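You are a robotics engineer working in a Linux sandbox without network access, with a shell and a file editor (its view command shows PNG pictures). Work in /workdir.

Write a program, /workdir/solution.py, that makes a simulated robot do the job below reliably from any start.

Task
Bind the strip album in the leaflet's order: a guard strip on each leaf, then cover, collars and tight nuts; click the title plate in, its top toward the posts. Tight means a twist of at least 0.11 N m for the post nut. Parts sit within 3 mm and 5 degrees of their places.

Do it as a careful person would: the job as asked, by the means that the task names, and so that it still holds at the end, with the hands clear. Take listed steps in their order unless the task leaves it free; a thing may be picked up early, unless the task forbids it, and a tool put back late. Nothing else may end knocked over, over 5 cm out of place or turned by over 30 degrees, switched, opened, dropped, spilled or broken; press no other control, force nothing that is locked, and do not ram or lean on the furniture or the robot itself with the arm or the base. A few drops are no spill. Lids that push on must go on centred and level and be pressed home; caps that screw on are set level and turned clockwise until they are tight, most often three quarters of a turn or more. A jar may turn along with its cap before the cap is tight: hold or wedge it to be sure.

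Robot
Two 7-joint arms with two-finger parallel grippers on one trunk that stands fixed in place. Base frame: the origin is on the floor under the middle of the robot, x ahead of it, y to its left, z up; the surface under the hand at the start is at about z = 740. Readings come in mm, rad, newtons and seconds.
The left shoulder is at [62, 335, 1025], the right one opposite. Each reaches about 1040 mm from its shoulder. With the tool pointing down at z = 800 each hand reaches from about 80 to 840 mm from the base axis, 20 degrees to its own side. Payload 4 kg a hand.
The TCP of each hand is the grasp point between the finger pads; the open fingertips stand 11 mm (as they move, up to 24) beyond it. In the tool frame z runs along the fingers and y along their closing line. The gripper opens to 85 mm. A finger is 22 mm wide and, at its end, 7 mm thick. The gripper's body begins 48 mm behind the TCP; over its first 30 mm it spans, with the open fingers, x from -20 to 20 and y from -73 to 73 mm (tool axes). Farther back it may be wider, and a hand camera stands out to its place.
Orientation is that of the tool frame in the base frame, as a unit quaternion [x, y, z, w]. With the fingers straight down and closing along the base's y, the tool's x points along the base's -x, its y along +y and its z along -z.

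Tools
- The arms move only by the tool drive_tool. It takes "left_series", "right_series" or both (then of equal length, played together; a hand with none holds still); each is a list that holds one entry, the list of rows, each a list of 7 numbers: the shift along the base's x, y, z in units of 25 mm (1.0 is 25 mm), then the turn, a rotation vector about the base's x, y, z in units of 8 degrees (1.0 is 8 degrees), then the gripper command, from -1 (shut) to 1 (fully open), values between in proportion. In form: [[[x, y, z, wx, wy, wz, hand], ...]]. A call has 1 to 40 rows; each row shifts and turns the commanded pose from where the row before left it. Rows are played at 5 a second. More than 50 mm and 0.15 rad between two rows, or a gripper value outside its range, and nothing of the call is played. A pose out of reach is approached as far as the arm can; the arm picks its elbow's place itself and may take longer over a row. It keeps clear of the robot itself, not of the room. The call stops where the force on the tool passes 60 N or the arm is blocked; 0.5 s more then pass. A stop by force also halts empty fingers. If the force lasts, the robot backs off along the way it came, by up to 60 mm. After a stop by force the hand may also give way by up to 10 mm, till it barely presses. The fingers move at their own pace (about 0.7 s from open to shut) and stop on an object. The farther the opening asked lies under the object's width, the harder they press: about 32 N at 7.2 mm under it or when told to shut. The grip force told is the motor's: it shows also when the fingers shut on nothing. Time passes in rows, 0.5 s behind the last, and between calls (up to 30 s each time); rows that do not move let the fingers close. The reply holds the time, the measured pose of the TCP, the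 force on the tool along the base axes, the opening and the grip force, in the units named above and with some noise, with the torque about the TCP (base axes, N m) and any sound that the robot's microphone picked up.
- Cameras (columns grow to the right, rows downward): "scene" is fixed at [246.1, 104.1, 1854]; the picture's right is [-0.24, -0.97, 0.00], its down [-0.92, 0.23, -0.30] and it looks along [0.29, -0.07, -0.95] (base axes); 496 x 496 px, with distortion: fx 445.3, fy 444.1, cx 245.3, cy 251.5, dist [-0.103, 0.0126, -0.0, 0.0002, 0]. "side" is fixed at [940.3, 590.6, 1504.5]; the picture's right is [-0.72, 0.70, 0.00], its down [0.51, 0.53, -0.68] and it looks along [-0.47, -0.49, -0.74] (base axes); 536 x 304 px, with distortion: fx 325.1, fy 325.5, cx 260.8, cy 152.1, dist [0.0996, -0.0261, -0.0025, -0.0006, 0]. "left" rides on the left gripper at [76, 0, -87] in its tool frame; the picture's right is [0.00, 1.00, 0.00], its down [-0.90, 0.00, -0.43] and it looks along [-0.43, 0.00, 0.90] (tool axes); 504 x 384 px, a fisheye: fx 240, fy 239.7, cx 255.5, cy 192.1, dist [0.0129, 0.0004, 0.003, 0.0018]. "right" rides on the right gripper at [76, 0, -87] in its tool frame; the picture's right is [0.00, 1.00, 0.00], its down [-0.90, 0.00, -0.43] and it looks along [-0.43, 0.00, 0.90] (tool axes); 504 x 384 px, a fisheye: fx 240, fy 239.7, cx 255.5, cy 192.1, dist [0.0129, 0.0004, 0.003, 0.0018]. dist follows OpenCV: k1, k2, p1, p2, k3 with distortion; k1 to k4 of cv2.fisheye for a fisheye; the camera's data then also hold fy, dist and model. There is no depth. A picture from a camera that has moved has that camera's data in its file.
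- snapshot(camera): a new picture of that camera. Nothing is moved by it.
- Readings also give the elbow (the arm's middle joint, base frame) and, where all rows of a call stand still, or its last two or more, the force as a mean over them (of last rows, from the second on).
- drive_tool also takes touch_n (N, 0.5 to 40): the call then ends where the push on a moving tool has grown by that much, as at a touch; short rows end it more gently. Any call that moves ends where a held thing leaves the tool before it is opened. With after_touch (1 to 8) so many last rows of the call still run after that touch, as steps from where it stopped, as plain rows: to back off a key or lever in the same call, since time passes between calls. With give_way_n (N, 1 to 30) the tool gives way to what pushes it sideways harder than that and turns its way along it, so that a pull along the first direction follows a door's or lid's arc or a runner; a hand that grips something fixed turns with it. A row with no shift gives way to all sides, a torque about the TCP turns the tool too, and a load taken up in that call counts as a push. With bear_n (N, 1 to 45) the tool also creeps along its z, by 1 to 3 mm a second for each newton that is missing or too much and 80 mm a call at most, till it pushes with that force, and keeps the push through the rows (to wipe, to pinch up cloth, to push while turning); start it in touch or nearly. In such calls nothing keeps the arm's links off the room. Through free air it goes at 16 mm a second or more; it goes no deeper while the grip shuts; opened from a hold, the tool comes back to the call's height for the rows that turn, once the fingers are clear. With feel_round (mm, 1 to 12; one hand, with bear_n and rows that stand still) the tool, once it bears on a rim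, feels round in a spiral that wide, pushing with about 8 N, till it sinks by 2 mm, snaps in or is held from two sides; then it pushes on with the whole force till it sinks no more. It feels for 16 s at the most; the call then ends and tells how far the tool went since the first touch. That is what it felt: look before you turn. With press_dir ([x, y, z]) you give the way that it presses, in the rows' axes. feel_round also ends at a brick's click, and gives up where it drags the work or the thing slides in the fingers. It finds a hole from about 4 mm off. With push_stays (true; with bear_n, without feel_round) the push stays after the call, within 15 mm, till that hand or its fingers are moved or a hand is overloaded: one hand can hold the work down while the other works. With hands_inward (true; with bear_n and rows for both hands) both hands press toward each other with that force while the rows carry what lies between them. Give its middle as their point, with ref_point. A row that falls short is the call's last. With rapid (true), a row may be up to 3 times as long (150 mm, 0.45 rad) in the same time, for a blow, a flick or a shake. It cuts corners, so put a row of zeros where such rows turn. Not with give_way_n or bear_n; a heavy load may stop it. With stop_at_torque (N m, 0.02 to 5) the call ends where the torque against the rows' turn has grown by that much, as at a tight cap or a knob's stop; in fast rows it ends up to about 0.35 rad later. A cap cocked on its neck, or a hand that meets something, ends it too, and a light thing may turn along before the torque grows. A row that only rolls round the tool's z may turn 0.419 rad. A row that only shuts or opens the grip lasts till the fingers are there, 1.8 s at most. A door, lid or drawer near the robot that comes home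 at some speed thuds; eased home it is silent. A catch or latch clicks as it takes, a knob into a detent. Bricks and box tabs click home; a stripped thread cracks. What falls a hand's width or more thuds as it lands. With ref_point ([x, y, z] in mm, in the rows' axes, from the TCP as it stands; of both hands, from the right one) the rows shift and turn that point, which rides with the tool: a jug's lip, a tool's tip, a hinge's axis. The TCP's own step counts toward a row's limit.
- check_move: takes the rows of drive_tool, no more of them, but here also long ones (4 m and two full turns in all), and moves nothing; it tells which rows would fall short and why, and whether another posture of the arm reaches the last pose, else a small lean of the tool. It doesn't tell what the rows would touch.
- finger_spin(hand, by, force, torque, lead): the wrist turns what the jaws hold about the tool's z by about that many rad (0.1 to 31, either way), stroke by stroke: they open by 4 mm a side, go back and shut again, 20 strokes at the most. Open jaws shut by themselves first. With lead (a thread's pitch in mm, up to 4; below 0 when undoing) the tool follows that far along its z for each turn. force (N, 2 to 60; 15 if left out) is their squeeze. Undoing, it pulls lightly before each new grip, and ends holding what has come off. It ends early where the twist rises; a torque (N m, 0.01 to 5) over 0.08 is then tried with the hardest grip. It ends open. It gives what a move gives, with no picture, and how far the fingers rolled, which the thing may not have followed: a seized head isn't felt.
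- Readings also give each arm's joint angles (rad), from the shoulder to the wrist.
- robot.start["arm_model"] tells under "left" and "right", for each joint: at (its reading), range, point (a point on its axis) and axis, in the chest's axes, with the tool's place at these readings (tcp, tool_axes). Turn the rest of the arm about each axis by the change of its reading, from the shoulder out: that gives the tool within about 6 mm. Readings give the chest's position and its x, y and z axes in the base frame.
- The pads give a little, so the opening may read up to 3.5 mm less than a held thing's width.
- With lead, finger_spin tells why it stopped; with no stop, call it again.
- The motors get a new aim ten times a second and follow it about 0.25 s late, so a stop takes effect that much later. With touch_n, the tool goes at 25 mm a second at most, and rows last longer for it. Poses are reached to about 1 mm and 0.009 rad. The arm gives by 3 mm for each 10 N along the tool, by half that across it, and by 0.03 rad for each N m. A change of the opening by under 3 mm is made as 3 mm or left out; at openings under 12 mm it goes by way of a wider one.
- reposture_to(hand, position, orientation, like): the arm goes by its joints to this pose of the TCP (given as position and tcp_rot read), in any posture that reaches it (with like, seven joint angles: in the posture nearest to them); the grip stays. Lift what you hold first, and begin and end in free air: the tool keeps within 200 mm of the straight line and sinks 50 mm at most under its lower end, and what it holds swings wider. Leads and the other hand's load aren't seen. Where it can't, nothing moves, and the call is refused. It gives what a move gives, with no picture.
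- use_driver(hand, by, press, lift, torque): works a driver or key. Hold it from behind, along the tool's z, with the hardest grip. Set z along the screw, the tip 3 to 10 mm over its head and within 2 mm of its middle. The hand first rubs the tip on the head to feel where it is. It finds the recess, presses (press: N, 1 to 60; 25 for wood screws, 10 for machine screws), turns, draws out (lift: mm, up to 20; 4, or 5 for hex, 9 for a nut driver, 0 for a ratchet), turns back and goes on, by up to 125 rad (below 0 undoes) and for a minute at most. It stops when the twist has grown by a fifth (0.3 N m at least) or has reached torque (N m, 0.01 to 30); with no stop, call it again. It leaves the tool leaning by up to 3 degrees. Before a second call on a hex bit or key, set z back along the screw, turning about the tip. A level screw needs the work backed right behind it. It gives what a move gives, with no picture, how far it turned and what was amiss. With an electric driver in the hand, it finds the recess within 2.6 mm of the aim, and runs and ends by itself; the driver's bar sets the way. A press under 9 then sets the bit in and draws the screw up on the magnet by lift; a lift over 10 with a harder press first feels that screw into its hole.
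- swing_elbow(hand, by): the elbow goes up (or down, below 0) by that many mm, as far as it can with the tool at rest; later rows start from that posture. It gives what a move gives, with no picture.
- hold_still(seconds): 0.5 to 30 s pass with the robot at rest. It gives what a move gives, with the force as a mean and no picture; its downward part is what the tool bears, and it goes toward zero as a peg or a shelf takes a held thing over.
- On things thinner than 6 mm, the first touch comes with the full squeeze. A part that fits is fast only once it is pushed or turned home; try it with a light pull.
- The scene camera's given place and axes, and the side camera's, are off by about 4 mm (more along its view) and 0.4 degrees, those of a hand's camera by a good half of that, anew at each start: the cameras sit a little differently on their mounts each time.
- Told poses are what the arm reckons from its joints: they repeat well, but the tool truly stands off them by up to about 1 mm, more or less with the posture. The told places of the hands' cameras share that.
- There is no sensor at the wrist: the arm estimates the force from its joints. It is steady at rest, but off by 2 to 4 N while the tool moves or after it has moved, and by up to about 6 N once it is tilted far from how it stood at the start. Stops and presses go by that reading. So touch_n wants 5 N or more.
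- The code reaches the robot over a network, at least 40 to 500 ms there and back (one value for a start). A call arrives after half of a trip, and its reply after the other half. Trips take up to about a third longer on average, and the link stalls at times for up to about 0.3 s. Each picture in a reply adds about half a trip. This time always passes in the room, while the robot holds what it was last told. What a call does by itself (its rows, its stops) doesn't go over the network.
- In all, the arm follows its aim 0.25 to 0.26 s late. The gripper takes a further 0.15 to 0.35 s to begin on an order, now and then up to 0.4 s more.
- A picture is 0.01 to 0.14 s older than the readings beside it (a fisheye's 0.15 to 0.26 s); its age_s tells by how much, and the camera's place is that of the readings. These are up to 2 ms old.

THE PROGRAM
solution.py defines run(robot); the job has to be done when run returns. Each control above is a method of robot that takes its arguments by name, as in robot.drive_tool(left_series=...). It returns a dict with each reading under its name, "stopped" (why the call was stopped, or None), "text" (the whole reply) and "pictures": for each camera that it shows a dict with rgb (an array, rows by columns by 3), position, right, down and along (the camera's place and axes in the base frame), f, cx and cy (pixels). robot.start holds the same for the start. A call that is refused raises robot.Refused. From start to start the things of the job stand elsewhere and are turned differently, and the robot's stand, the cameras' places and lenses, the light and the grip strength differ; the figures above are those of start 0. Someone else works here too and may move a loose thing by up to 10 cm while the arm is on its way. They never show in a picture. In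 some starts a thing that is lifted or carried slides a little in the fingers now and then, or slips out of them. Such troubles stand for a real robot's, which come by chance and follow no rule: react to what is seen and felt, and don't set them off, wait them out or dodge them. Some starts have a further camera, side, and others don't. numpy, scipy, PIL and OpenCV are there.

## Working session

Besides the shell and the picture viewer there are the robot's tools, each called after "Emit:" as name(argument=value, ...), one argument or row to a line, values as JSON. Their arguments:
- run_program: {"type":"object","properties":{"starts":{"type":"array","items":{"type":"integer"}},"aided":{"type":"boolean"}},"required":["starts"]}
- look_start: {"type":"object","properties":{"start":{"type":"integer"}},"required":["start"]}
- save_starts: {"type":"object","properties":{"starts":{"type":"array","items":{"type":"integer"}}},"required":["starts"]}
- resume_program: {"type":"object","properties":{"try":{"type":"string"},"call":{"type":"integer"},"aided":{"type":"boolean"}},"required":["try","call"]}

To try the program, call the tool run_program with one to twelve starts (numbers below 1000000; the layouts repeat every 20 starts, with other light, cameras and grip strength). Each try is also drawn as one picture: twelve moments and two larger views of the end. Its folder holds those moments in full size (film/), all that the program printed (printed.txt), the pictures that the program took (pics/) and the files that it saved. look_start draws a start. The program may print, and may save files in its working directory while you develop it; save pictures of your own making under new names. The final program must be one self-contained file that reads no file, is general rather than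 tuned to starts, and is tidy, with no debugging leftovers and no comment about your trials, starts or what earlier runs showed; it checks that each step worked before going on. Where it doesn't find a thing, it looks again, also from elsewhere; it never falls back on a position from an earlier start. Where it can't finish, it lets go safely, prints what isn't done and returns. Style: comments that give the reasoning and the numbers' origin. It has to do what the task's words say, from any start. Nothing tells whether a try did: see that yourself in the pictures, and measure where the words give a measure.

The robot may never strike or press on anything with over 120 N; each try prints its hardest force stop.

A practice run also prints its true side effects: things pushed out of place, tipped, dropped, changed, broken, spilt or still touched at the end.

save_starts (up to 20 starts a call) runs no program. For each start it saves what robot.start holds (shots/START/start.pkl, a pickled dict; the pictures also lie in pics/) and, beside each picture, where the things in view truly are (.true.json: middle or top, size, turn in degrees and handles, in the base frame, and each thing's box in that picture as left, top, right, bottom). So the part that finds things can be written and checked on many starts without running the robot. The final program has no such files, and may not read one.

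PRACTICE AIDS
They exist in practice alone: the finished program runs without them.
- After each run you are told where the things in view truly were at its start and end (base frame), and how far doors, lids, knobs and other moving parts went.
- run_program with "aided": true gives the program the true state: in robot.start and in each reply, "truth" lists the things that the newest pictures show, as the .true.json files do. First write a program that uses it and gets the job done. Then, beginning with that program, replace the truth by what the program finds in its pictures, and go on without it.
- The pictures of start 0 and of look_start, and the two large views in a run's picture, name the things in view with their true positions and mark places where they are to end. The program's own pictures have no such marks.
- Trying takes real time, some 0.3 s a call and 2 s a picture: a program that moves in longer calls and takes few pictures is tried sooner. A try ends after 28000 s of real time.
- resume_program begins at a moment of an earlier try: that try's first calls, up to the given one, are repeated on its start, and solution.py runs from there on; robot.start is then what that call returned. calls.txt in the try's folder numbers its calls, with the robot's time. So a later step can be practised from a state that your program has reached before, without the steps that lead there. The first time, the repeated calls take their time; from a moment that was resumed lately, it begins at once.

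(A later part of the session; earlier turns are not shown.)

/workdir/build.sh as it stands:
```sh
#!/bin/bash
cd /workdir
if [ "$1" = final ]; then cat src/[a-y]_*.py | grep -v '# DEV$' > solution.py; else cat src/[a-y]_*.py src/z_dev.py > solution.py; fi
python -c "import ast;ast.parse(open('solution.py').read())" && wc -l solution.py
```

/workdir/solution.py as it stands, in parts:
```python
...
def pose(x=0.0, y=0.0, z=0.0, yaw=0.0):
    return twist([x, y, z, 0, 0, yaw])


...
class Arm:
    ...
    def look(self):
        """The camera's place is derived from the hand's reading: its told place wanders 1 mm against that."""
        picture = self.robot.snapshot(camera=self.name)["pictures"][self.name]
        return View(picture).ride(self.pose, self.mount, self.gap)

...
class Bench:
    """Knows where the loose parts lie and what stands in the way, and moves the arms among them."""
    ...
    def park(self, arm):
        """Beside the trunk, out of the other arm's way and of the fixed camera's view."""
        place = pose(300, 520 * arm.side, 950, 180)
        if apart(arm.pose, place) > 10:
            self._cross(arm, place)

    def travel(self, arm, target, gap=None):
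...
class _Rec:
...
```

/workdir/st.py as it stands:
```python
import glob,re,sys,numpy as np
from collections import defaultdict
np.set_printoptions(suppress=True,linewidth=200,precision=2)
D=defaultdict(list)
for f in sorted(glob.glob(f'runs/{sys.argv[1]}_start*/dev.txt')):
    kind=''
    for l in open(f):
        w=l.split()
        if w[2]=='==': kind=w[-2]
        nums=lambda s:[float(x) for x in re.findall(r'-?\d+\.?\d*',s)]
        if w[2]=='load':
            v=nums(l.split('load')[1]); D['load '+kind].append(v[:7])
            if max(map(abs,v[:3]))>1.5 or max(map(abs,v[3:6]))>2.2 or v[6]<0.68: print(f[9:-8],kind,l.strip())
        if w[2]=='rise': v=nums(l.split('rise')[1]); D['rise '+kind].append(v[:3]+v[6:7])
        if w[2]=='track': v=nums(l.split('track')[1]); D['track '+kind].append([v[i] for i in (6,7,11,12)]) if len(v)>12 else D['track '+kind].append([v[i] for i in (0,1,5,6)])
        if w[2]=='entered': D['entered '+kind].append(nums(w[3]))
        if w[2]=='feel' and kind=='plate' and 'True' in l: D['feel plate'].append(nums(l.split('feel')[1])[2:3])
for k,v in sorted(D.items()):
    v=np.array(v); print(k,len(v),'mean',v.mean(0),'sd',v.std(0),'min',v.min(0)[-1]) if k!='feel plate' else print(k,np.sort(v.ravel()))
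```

```bash
cd /workdir && grep -v mount runs/014_start3/dev.txt | sed -n '24,62p' | cut -c1-150; echo ...; grep -v probe runs/014_start3/dev.txt | tail -n 62 | cut -c1-150
```

```text
39 115s == yellow leaf 0
39 115s   plan right [522.0 -208.0 766.5 y85.5 t0.0] 2.3
42 124s   measure yellow leaf [520.4 -201.9 749.7 y-92.9 t0.6] 0.95 288
42 124s   plan right [520.4 -201.9 766.3 y-92.9 t0.0] 0.4
44 130s   measure yellow leaf [520.1 -201.7 750.6 y-92.9 t0.4] 0.88 285
44 130s   agree [520.0 -201.8 750.0 y-92.9 t0.0] 0.4
44 130s   plan right [520.0 -201.8 766.5 y-92.9 t0.0] -0.6
46 133s   feel right [-0.3 0.0 -0.1 0.1 -0.2 -0.1] False
47 135s   grip right yellow leaf 56.0 [0.2 0.0 -16.4 0.0 0.0 0.0]
49 138s   load [-0.0 0.4 0.3 -1.1 0.2 -0.4] 0.93 56.0
49 138s   measure back board [475.0 -7.3 740.1 y-87.8 t0.6] 0.89 177
49 138s   track [-0.3 -0.3 -0.0 0.0 0.0 0.5] posts [0.0 0.0 -0.0 0.0 0.0 0.0] 0.91 202
51 140s   load [0.0 -0.0 -0.1 0.2 0.1 0.0] 0.86 56.0
54 143s   load [-0.1 0.0 0.2 -0.1 0.0 0.0] 0.9 56.0
54 143s   entered 59.8
55 148s   wriggle [0.0 -0.3 1.2 0.0 -0.1 0.2]
56 152s   feel right [-0.1 -0.4 0.1 -0.1 0.0 0.2] False
60 156s   measure yellow leaf [474.6 -7.6 748.7 y-87.5 t1.0] 0.95 287
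60 156s   track [0.1 -0.4 -0.0 0.0 0.0 0.5] posts [0.2 0.2 0.0 0.0 0.0 -0.4] 0.9 150
60 156s == guard strip 0
60 156s   plan left [320.0 355.0 771.0 y-95.8 t0.0] -0.0
61 160s   astray right [ 1.4 -0.5  0.6 -0.1  0.2  0.1]
64 165s   measure guard strip [321.0 354.7 748.7 y83.9 t0.0] 0.99 150
64 165s   plan left [320.9 354.8 770.8 y-96.1 t0.0] -1.0
66 167s   measure guard strip [321.6 354.9 750.0 y84.0 t0.0] 0.99 150
66 167s   agree [321.6 354.9 750.0 y84.0 t0.0] 0.6
66 167s   plan left [321.6 354.9 771.0 y-96.0 t0.0] -1.0
68 170s   feel left [-0.3 -0.1 0.3 0.2 0.0 0.1] False
69 172s   grip left guard strip 14.8 [0.3 0.0 -21.3 0.0 0.0 180.0]
71 178s   load [0.2 0.4 -0.2 -0.0 -0.2 -0.5] 0.97 14.8
71 178s   measure yellow leaf [474.2 -8.8 748.6 y-88.1 t1.2] 0.97 262
71 178s   track [0.8 -0.5 -0.0 0.0 0.0 -0.1] posts [0.2 0.1 -0.1 0.0 0.0 -0.2] 0.9 152
73 180s   load [-0.0 -0.0 -0.1 0.1 0.1 0.0] 1.0 14.8
76 183s   load [0.2 -0.0 0.5 0.1 -0.2 0.0] 0.9 14.8
76 183s   entered 60.5
77 188s   wriggle [-0.1 0.6 0.7 -0.1 -0.1 -0.1]
78 191s   feel left [0.1 0.9 1.1 -0.1 -0.1 -0.1] False
80 194s   astray left [ 0.4  0.8  1.3 -0.1 -0.1 -0.1]
83 196s   measure guard strip [493.9 -8.4 751.7 y-88.2 t1.3] 0.93 150
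...
442 800s   feel right [0.4 -0.2 7.0 -0.1 0.1 0.0] False
443 805s   wriggle [-0.1 -0.2 4.1 -0.1 -0.1 0.0]
444 806s   feel right [-0.1 0.1 2.1 -0.1 0.0 0.2] False
446 808s   astray right [ 0.4 -0.3  2.5 -0.1  0.   0. ]
449 811s   measure cover [472.1 -10.0 784.2 y-89.6 t1.2] 0.99 145
449 811s   track [-0.5 0.2 -0.2 0.0 0.0 0.1] posts [0.2 -1.1 0.0 0.0 0.0 0.4] 0.93 71
449 811s   rise collar [0.3 0.0 -0.9 0.0 0.0 -0.0] 0.69
449 811s == nut 0
449 811s   plan right [407.5 5.0 765.8 y-165.0 t0.0] 0.3
451 814s   measure nut [408.2 3.5 740.0 y-0.0 t0.0] 0.8 40
451 814s   plan right [408.2 3.5 765.8 y-165.0 t0.0] -0.7
453 816s   measure nut [407.2 3.8 740.0 y-0.0 t0.0] 0.72 40
453 816s   agree [407.2 3.8 740.0 y-0.0 t0.0] 1.1
453 816s   plan right [407.2 3.8 765.8 y-165.0 t0.0] -0.7
455 818s   feel right [-0.3 -0.1 0.3 -0.2 -0.1 -0.2] False
456 820s   grip right nut 20.9 [0.2 0.0 -26.1 0.0 0.0 0.0]
458 822s   load [-0.6 0.0 -0.0 -0.0 0.0 -0.0] 0.89 20.9
458 822s   measure cover [472.1 -9.8 784.4 y-88.8 t0.6] 0.98 153
458 822s   track [0.0 0.8 -0.1 0.0 0.0 -0.1] posts [0.5 -0.2 0.0 0.0 0.0 -0.0] 0.77 77
460 828s   load [1.1 0.3 0.0 -0.0 0.0 0.0] 0.86 20.9
462 832s   feel right [0.3 0.1 9.1 0.1 0.0 0.0] True
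463 836s   wriggle [-0.2 -0.0 3.0 -0.0 0.0 0.0]
467 847s   astray right [ 0.3  0.   1.5 -0.2 -0.1 -0.4]
470 854s   measure cover [472.3 -11.2 783.6 y-88.7 t0.7] 0.95 158
470 854s   track [0.9 0.6 -0.3 0.0 0.0 0.0] posts [0.5 -0.7 -0.0 0.0 0.0 -0.0] 0.95 63
470 854s   rise nut [0.2 -0.1 5.1 0.0 0.0 0.0] 0.92
472 862s   feel right [0.2 -0.1 -0.6 0.1 0.0 0.1] False
497 959s   spin 4.328 3 the twist at the wrist rose to the torque asked for [0.1 0.8 21.4 -0.6 -0.6 -113.4]
500 963s   measure cover [469.3 -12.8 783.3 y-84.7 t0.6] 0.9 144
500 963s   track [1.2 -2.0 -0.2 0.0 0.0 3.9] posts [0.5 -0.9 -0.0 0.0 0.0 0.3] 0.94 63
500 963s   rise nut [-0.2 0.0 1.1 0.0 0.0 -0.0] 0.98
500 963s == nut 0
500 963s   plan right [377.5 -42.5 765.8 y-135.0 t0.0] -0.2
502 967s   measure nut [378.8 -42.2 750.0 y-0.0 t0.0] 0.92 40
502 967s   plan right [378.8 -42.2 775.8 y-135.0 t0.0] -1.2
504 969s   measure nut [380.3 -41.0 749.9 y-0.0 t0.0] 0.88 40
504 969s   agree [376.8 -44.4 740.0 y-0.0 t0.0] 0.9
504 969s   plan right [376.8 -44.4 765.8 y-135.0 t0.0] -1.2
506 972s   feel right [-0.4 0.4 0.3 0.0 0.1 0.0] False
507 973s   grip right nut 20.4 [0.4 0.0 -26.1 0.0 0.0 0.0]
509 976s   load [0.1 0.1 -0.0 -0.0 0.0 -0.0] 0.88 20.4
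509 976s   measure cover [469.8 -13.0 785.3 y-85.6 t1.1] 0.85 140
509 976s   track [-0.8 0.5 -0.0 0.0 0.0 -0.6] posts [0.6 -0.4 0.0 0.0 0.0 0.7] 0.81 63
511 982s   load [1.7 0.4 0.0 0.0 0.0 0.0] 0.82 20.4
513 985s   feel right [-0.0 -0.3 11.1 -0.1 -0.1 0.1] True
514 990s   wriggle [0.1 0.3 2.9 -0.0 0.0 -0.0]
520 1006s   measure cover [469.0 -14.4 783.9 y-86.4 t1.3] 0.95 133
520 1006s   track [1.1 0.0 0.0 0.0 0.0 -1.4] posts [0.0 -0.3 0.0 0.0 0.0 0.2] 0.96 49
520 1006s   rise nut [0.0 -0.1 5.6 0.0 0.0 0.0] 0.92
522 1014s   feel right [-0.3 -0.5 0.0 -0.1 0.1 -0.2] False
551 1119s   spin 0.192 2 the twist at the wrist rose to the torque asked for [-0.7 0.0 22.2 0.1 -0.1 63.4]
554 1124s   measure cover [467.9 -13.8 784.1 y-85.9 t0.4] 0.98 165
554 1124s   track [-0.8 -0.8 0.1 0.0 0.0 -0.1] posts [0.0 0.8 0.0 0.0 0.0 -0.2] 0.98 49
554 1124s   rise nut [-0.5 -0.0 1.8 0.0 0.0 0.0] 0.95
554 1124s DONE
556 1130s   measure cover [468.6 -14.0 783.3 y-85.8 t1.1] 0.97 129
556 1130s   track [0.2 0.2 -0.2 0.0 0.0 0.3] posts [-0.0 -0.5 0.0 0.0 0.0 -0.1] 1.0 49
558 1133s   feel right [-0.1 -0.4 -0.3 0.0 0.1 -0.1] False
657 1231s   measure cover [471.7 -15.0 784.6 y-87.4 t1.1] 0.97 152
657 1231s   track [1.4 2.8 -0.1 0.0 0.0 -1.1] posts [0.0 -0.4 0.0 0.0 0.0 0.2] 0.94 49
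659 1234s   feel right [0.2 -0.2 0.2 -0.1 -0.1 0.0] False
742 1320s   astray right [ 1.5 -0.6 -0.8  0.  -0.2 -0.2]
```

```bash
cd /workdir && awk '$1>=400 && $1<=444' runs/014_start3/dev.txt | grep -v -e plan -e measure | cut -c1-130; echo; awk '$1>=165 && $1<=175 || $1>=383&&$1<=392' runs/014_start4/dev.txt | grep -v -e plan -e measure| cut -c1-130; echo;  awk '$1>=392 && $1<=401' runs/014_start6/dev.txt | grep -v -e plan -e measure| cut -c1-130; python st.py 014 | tail -n 22; grep -h -A1 "entered" runs/014*/dev.txt | grep wriggle | awk '{print $6}' | sort -n | tr '\n' ' '
```

```text
404 730s   agree [302.6 -288.0 740.0 y0.5 t0.0] 0.4
406 733s   feel right [0.1 -0.0 -0.4 -0.1 0.0 -0.1] False
407 735s   grip right collar 18.1 [-0.0 0.0 -25.2 0.0 0.0 0.0]
409 740s   load [-0.1 0.2 -0.0 0.0 -0.0 0.0] 0.84 18.1
409 740s   track [-0.9 0.5 -0.3 0.0 0.0 -0.3] posts [-0.3 -0.3 -0.0 0.0 0.0 -0.2] 0.57 81
411 741s   load [0.1 0.1 0.0 -0.0 0.0 0.0] 0.92 18.1
414 744s   load [0.1 -0.0 -0.0 -0.0 0.0 0.0] 0.82 18.1
414 744s   entered 60.4
415 749s   wriggle [0.6 0.0 3.5 0.2 -0.1 -0.1]
416 750s   feel right [0.5 -0.1 6.8 0.2 0.0 -0.1] False
417 754s   wriggle [-0.5 -0.5 11.1 -0.0 0.3 -0.1]
418 756s   feel right [-0.4 -0.5 6.2 -0.0 0.3 -0.1] False
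419 760s   wriggle [-0.6 -0.9 11.1 -0.0 0.3 -0.1]
420 762s   feel right [-0.5 -0.9 6.2 -0.0 0.2 -0.1] False
421 766s   wriggle [0.8 0.3 5.0 -0.0 0.1 -0.1]
422 768s   feel right [0.8 0.5 4.4 0.1 0.0 -0.1] False
422 768s TROUBLE the collar sticks on the posts
422 768s == collar 1
422 768s set down collar [543.7 40.2 765.2 y179.9 t0.0]
423 770s   astray right [1.2 0.2 4.1 0.1 0.  0. ]
425 774s   feel right [0.0 -0.3 0.4 0.1 0.0 0.0] False
430 779s   agree [543.5 39.4 740.0 y179.9 t0.0] 1.0
432 782s   feel right [-0.4 -0.1 0.0 -0.1 -0.1 0.0] False
433 784s   grip right collar 18.1 [0.3 0.0 -25.6 0.0 0.0 0.0]
435 787s   load [-0.2 0.2 -0.0 0.0 0.0 -0.0] 0.87 18.1
435 787s   track [-0.5 -0.1 -0.2 0.0 0.0 0.6] posts [0.4 -0.4 0.0 0.0 0.0 0.2] 0.68 81
437 788s   load [-0.2 -0.0 0.0 0.0 -0.0 0.0] 0.82 18.1
439 794s   wriggle [0.3 -0.5 0.9 0.0 -0.0 0.0]
440 794s   load [0.3 0.2 0.0 -0.0 0.0 0.0] 0.76 18.1
440 794s   entered 61.0
441 799s   wriggle [0.6 -0.1 3.3 -0.1 0.0 0.0]
442 800s   feel right [0.4 -0.2 7.0 -0.1 0.1 0.0] False
443 805s   wriggle [-0.1 -0.2 4.1 -0.1 -0.1 0.0]
444 806s   feel right [-0.1 0.1 2.1 -0.1 0.0 0.2] False

166 360s   feel left [-0.5 -0.2 0.3 -0.0 -0.3 0.0] False
167 361s   grip left green leaf 55.9 [0.4 0.0 -16.8 0.0 0.0 180.0]
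169 365s   load [0.3 0.0 0.8 -0.1 -0.5 -0.0] 0.91 55.9
169 365s   track [-1.0 0.6 0.0 0.0 0.0 0.5] posts [0.3 0.6 0.1 0.0 0.0 0.2] 0.61 96
171 367s   load [-0.1 -0.1 -0.2 -0.2 0.0 -0.1] 0.96 55.9
174 370s   load [0.0 -0.0 0.1 -0.2 -0.1 0.0] 0.97 55.9
174 370s   entered 66.5
174 370s TROUBLE the green leaf caught on a post
174 370s == green leaf 1
174 370s set down green leaf [567.0 214.6 766.0 y93.4 t0.7]
383 774s   feel left [0.4 0.3 -0.3 -0.1 -0.0 0.1] False
384 776s   grip left collar 17.5 [-0.4 0.0 -25.3 0.0 0.0 0.0]
386 779s   load [-0.1 0.2 0.0 -0.0 -0.0 0.0] 0.83 17.5
386 779s   track [0.6 0.9 0.3 0.0 0.0 1.0] posts [-0.2 -0.0 0.0 0.0 0.0 0.2] 0.87 85
388 781s   load [0.1 -0.1 0.0 0.0 -0.0 -0.0] 0.83 17.5
391 784s   load [-0.2 0.1 0.0 -0.0 -0.0 -0.0] 0.89 17.5
391 784s   entered 63.7
391 784s TROUBLE the collar caught on a post
391 784s == collar 1
391 784s set down collar [620.5 80.6 765.3 y166.1 t0.0]

392 749s   feel left [0.4 -0.1 -0.4 0.1 -0.1 -0.1] False
393 751s   grip left collar 17.2 [-0.4 0.0 -25.2 0.0 0.0 0.0]
395 754s   load [0.3 0.2 -0.0 -0.0 -0.0 0.0] 0.89 17.2
395 754s   track [1.2 -0.3 0.1 0.0 0.0 0.4] posts [-0.1 -0.5 -0.0 0.0 0.0 0.1] 0.47 32
397 756s   load [-0.1 0.0 0.0 0.0 -0.0 -0.0] 0.97 17.2
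400 759s   load [0.1 0.0 0.0 0.0 -0.0 0.0] 0.94 17.2
400 759s   entered 64.8
400 759s TROUBLE the collar caught on a post
400 759s == collar 1
400 759s set down collar [550.0 105.1 765.2 y167.0 t0.0]
start8 plate 364 776s   load [-1.7 0.0 -0.3 -0.0 -2.3 -0.1] 0.97 20.1
entered collar 19 mean [60.56] sd [1.32] min 59.7
entered cover 10 mean [59.78] sd [0.84] min 58.4
entered leaf 69 mean [60.24] sd [0.86] min 59.0
entered strip 68 mean [60.33] sd [0.43] min 59.4
feel plate [ 4.7  4.8  5.   5.5  5.6  5.7  5.8 10.1 10.1 10.2 10.2 10.6 10.7 11.1 11.2 11.4 12.9 13.6 13.7 14.  14.  14.  14.2 14.2 14.3 14.4 29.5 29.5 29.5 29.5 29.6 29.8 29.9 30.2]
load collar 58 mean [-0.05  0.06  0.    0.    0.    0.    0.88] sd [0.27 0.11 0.   0.   0.   0.   0.07] min 0.72
load cover 30 mean [ 0.01  0.02 -0.16  0.07 -0.01 -0.02  0.9 ] sd [0.57 0.14 0.59 0.4  0.18 0.11 0.04] min 0.82
load leaf 217 mean [-0.03  0.06 -0.01 -0.42  0.01 -0.02  0.93] sd [0.29 0.16 0.3  0.56 0.21 0.12 0.04] min 0.79
load nut 32 mean [0.09 0.07 0.   0.   0.   0.   0.87] sd [0.62 0.18 0.   0.   0.   0.   0.12] min 0.57
load plate 20 mean [ 0.18  0.   -0.16  0.    0.41 -0.06  0.89] sd [0.95 0.18 0.12 0.03 1.16 0.33 0.09] min 0.67
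load strip 204 mean [-0.01  0.02  0.05 -0.03 -0.05 -0.05  0.94] sd [0.26 0.11 0.39 0.09 0.25 0.15 0.04] min 0.83
rise collar 16 mean [0.08 0.   0.16 0.83] sd [0.27 0.   0.57 0.07] min 0.69
rise nut 31 mean [0.05 0.02 2.1  0.83] sd [0.26 0.06 2.06 0.1 ] min 0.5
rise plate 8 mean [-0.06 -0.05  0.88  0.92] sd [0.14 0.17 0.47 0.05] min 0.84
track  1 mean [0.   0.   0.   0.82] sd [0. 0. 0. 0.] min 0.82
track collar 36 mean [ 0.09 -0.17  0.13  0.82] sd [0.4  0.51 0.24 0.11] min 0.47
track cover 20 mean [-0.09  0.1   0.05  0.87] sd [0.29 0.45 0.17 0.05] min 0.81
track leaf 144 mean [-0.05 -0.08 -0.01  0.86] sd [0.34 0.33 0.22 0.1 ] min 0.52
track nut 56 mean [ 0.04 -0.13 -0.09  0.93] sd [0.26 0.42 0.27 0.09] min 0.49
track plate 26 mean [ 0.   -0.03  0.02  0.82] sd [0.42 0.28 0.26 0.11] min 0.53
track strip 136 mean [-0.07 -0.14  0.02  0.89] sd [0.34 0.31 0.24 0.08] min 0.69
0.1 0.3 0.4 0.4 0.4 0.5 0.5 0.6 0.6 0.6 0.6 0.7 0.7 0.7 0.7 0.7 0.8 0.8 0.8 0.8 0.8 0.8 0.8 0.8 0.8 0.8 0.9 0.9 0.9 0.9 0.9 0.9 0.9 0.9 0.9 0.9 0.9 0.9 0.9 1.0 1.0 1.0 1.0 1.0 1.0 1.0 1.0 1.0 1.0 1.0 1.1 1.1 1.1 1.1 1.1 1.1 1.1 1.1 1.1 1.1 1.1 1.1 1.1 1.1 1.1 1.1 1.1 1.1 1.2 1.2 1.2 1.2 1.2 1.2 1.2 1.2 1.2 1.2 1.2 1.2 1.2 1.2 1.2 1.2 1.2 1.2 1.3 1.3 1.3 1.3 1.3 1.3 1.4 1.4 1.4 1.4 1.4 1.4 1.4 1.4 1.4 1.4 1.4 1.4 1.4 1.4 1.4 1.4 1.4 1.4 1.4 1.4 1.4 1.4 1.4 1.4 1.4 1.5 1.5 1.5 1.5 1.5 1.5 1.5 1.5 1.5 1.5 1.5 1.5 1.6 1.6 1.6 1.6 1.6 1.7 1.7 1.7 1.8 1.8 2.0 2.4 2.5 2.6 2.6 2.6 2.9 2.9 2.9 3.0 3.3 3.3 3.3 3.3 3.5 3.5 3.5 3.6 3.8 3.8 3.8 3.9 4.5 4.6 
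```

```bash
cd /workdir && sed -n '/^def colour_of/,/^# The leaflet is an A3/p' runs/014_start3/solution.py; grep -h "survey" runs/014_start12/dev.txt | head -12 | cut -c1-330; grep -h "survey title\|survey nut\|survey collar" runs/014_start{2,4,6,15,18}/dev.txt | cut -c1-150
```

```text
def colour_of(kind, sightings):
    """A thing's chroma less that of the wood around it, which takes out the camera's cast. Only the
    half of its face without print or gloss counts. Washed-out views hardly do: they show orange as yellow."""
    colours, weights = [np.zeros(2)], [1e-3]
    for view, where in sightings:
        face, _ = view.plan(where @ pose(z=kind.height - 1), (0.46 * kind.length - 3, 0.46 * kind.width - 3), 2)
        face = chroma(*face.reshape(-1, 3).T)
        face = face[np.argsort(face @ kind.colour)[len(face) // 2:]]
        around, wood = view.plan(at_height(where, TABLE), (200, 200), 6)
        red, green, blue = np.moveaxis(around, 2, 0)
        wood &= (blue <= green) & (green <= red + 5) & (green > 0.7 * red) & (blue > 0.5 * green)
        if wood.any():
            colours.append(np.median(face, 0) - np.median(chroma(*around[wood].T), 0))
            weights.append(0.02 if np.median(red[wood]) > 215 else 1.0)
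    return np.average(colours, 0, weights)


def find(kind, views, where, half, most, taken):
    """Likely poses of parts of a kind, each with a merit from its outline and colour, the best first.
    A leaf's chroma varies by 0.1 with the light, that of the dark or shiny parts by more."""
    step = 4.0 if kind.width > 50 else 2.5
    leeway = 0.25 if kind.tone is brass else 0.15 if kind in (BOARD, COVER) else 0.1
    finds = sight(views, kind.contour, kind.turns(90, step), kind.tone, where, half, most + 3, taken, step)
    rated = [(score - max(0.0, np.linalg.norm(colour_of(kind, seen) - kind.colour) - leeway), found)
             for score, found, seen in finds]
    return sorted(rated, key=lambda item: -item[0])[:most]


# The leaflet is an A3 sheet that leans back by 35 degrees. Its frame is at the middle of its
18 42s survey yellow leaf [(0.52, '[686.0 -204.0 750.0 y-85.5 t0.0]')]
18 42s survey blue leaf [(0.95, '[538.0 168.0 750.0 y-90.0 t0.0]')]
18 42s survey red leaf [(0.88, '[602.0 -212.0 750.0 y-85.5 t0.0]')]
18 42s survey green leaf [(0.91, '[710.0 164.0 750.0 y-90.0 t0.0]')]
18 42s survey orange leaf [(0.33, '[638.0 -208.0 750.0 y-85.5 t0.0]')]
18 42s survey purple leaf [(0.94, '[622.0 168.0 750.0 y-90.0 t0.0]')]
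18 42s survey back board [(0.8, '[690.0 -20.0 740.0 y-72.0 t0.0]')]
18 42s survey cover [(0.68, '[786.0 -380.0 750.0 y-81.0 t0.0]')]
18 42s survey guard strip [(0.93, '[680.0 350.0 750.0 y75.5 t0.0]'), (0.93, '[637.5 357.5 750.0 y75.5 t0.0]'), (0.93, '[722.5 337.5 750.0 y75.5 t0.0]'), (0.92, '[592.5 370.0 750.0 y75.5 t0.0]'), (0.92, '[550.0 380.0 750.0 y75.5 t0.0]'), (0.91, '[765.0 327.5 750.0 y75.5 t0.0]')]
18 42s survey title plate [(0.62, '[707.5 -245.0 750.0 y-83.1 t0.0]')]
18 42s survey collar [(0.95, '[470.0 57.5 740.0 y-0.0 t0.0]'), (0.89, '[775.0 165.0 740.0 y-0.0 t0.0]')]
18 42s survey nut [(0.86, '[510.0 15.0 740.0 y-0.0 t0.0]'), (0.83, '[550.0 57.5 740.0 y-0.0 t0.0]')]
16 39s survey title plate [(0.89, '[475.0 -392.5 750.0 y-76.2 t0.0]')]
16 39s survey collar [(0.96, '[465.0 2.5 740.0 y-0.0 t0.0]'), (0.95, '[447.5 282.5 740.0 y-0.0 t0.0]')]
16 39s survey nut [(0.92, '[420.0 20.0 740.0 y-0.0 t0.0]'), (0.73, '[602.5 245.0 740.0 y-0.0 t0.0]')]
360 701s survey collar [(0.95, '[447.5 282.5 740.0 y-0.0 t0.0]'), (0.93, '[470.0 5.0 740.0 y-0.0 t0.0]')]
360 701s survey nut [(0.88, '[422.5 22.5 740.0 y-0.0 t0.0]'), (0.73, '[597.5 245.0 740.0 y-0.0 t0.0]')]
17 42s survey title plate [(0.89, '[562.5 -345.0 750.0 y69.2 t0.0]')]
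17 42s survey collar [(0.95, '[372.5 45.0 740.0 y-0.0 t0.0]'), (0.91, '[622.5 32.5 740.0 y-0.0 t0.0]')]
17 42s survey nut [(0.93, '[432.5 82.5 740.0 y-0.0 t0.0]'), (0.89, '[612.5 -60.0 740.0 y-0.0 t0.0]')]
377 762s survey collar [(0.95, '[377.5 47.5 740.0 y-0.0 t0.0]'), (0.87, '[627.5 30.0 740.0 y-0.0 t0.0]')]
377 762s survey nut [(0.89, '[435.0 85.0 740.0 y-0.0 t0.0]'), (0.86, '[612.5 -57.5 740.0 y-0.0 t0.0]')]
17 40s survey title plate [(0.86, '[665.0 -315.0 750.0 y62.3 t0.0]')]
17 40s survey collar [(0.95, '[585.0 -265.0 740.0 y-0.0 t0.0]'), (0.94, '[435.0 200.0 740.0 y-0.0 t0.0]')]
17 40s survey nut [(0.94, '[405.0 122.5 740.0 y-0.0 t0.0]'), (0.93, '[457.5 40.0 740.0 y-0.0 t0.0]')]
364 704s survey collar [(0.95, '[585.0 -262.5 740.0 y-0.0 t0.0]'), (0.89, '[435.0 202.5 740.0 y-0.0 t0.0]')]
364 704s survey nut [(0.89, '[402.5 125.0 740.0 y-0.0 t0.0]'), (0.84, '[452.5 40.0 740.0 y-0.0 t0.0]')]
17 40s survey title plate [(0.9, '[512.5 -387.5 750.0 y-55.4 t0.0]')]
17 40s survey collar [(0.95, '[455.0 -252.5 740.0 y-0.0 t0.0]'), (0.93, '[727.5 -5.0 740.0 y-0.0 t0.0]')]
17 40s survey nut [(0.71, '[727.5 57.5 740.0 y-0.0 t0.0]'), (0.68, '[760.0 -245.0 740.0 y-0.0 t0.0]')]
517 967s survey collar [(0.96, '[450.0 -255.0 740.0 y-0.0 t0.0]'), (0.94, '[727.5 -7.5 740.0 y-0.0 t0.0]')]
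517 967s survey nut [(0.66, '[757.5 -240.0 740.0 y-0.0 t0.0]'), (0.49, '[732.5 55.0 740.0 y-0.0 t0.0]')]
631 1275s survey nut [(0.69, '[730.0 57.5 740.0 y-0.0 t0.0]')]
16 39s survey title plate [(0.88, '[410.0 -462.5 750.0 y-62.3 t0.0]')]
16 39s survey collar [(0.95, '[410.0 -125.0 740.0 y-0.0 t0.0]'), (0.95, '[305.0 27.5 740.0 y-0.0 t0.0]')]
16 39s survey nut [(0.79, '[580.0 -72.5 740.0 y-0.0 t0.0]'), (0.69, '[760.0 175.0 740.0 y-0.0 t0.0]')]
```

```bash
cd /workdir && cat > x7.py <<'E'

def run(robot):
    global R
    R=_Rec(robot); b=Bench(R,[])
    for arm in b.arms:
        for y in (40,220,400):
            b.travel(arm, pose(500, y * arm.side, 1000, -90 * arm.side), gap=85); arm.look()
        b.park(arm)
    R.snapshot(camera="scene")
E
./build.sh && cat x7.py >> solution.py
```

```text
1568 solution.py
```

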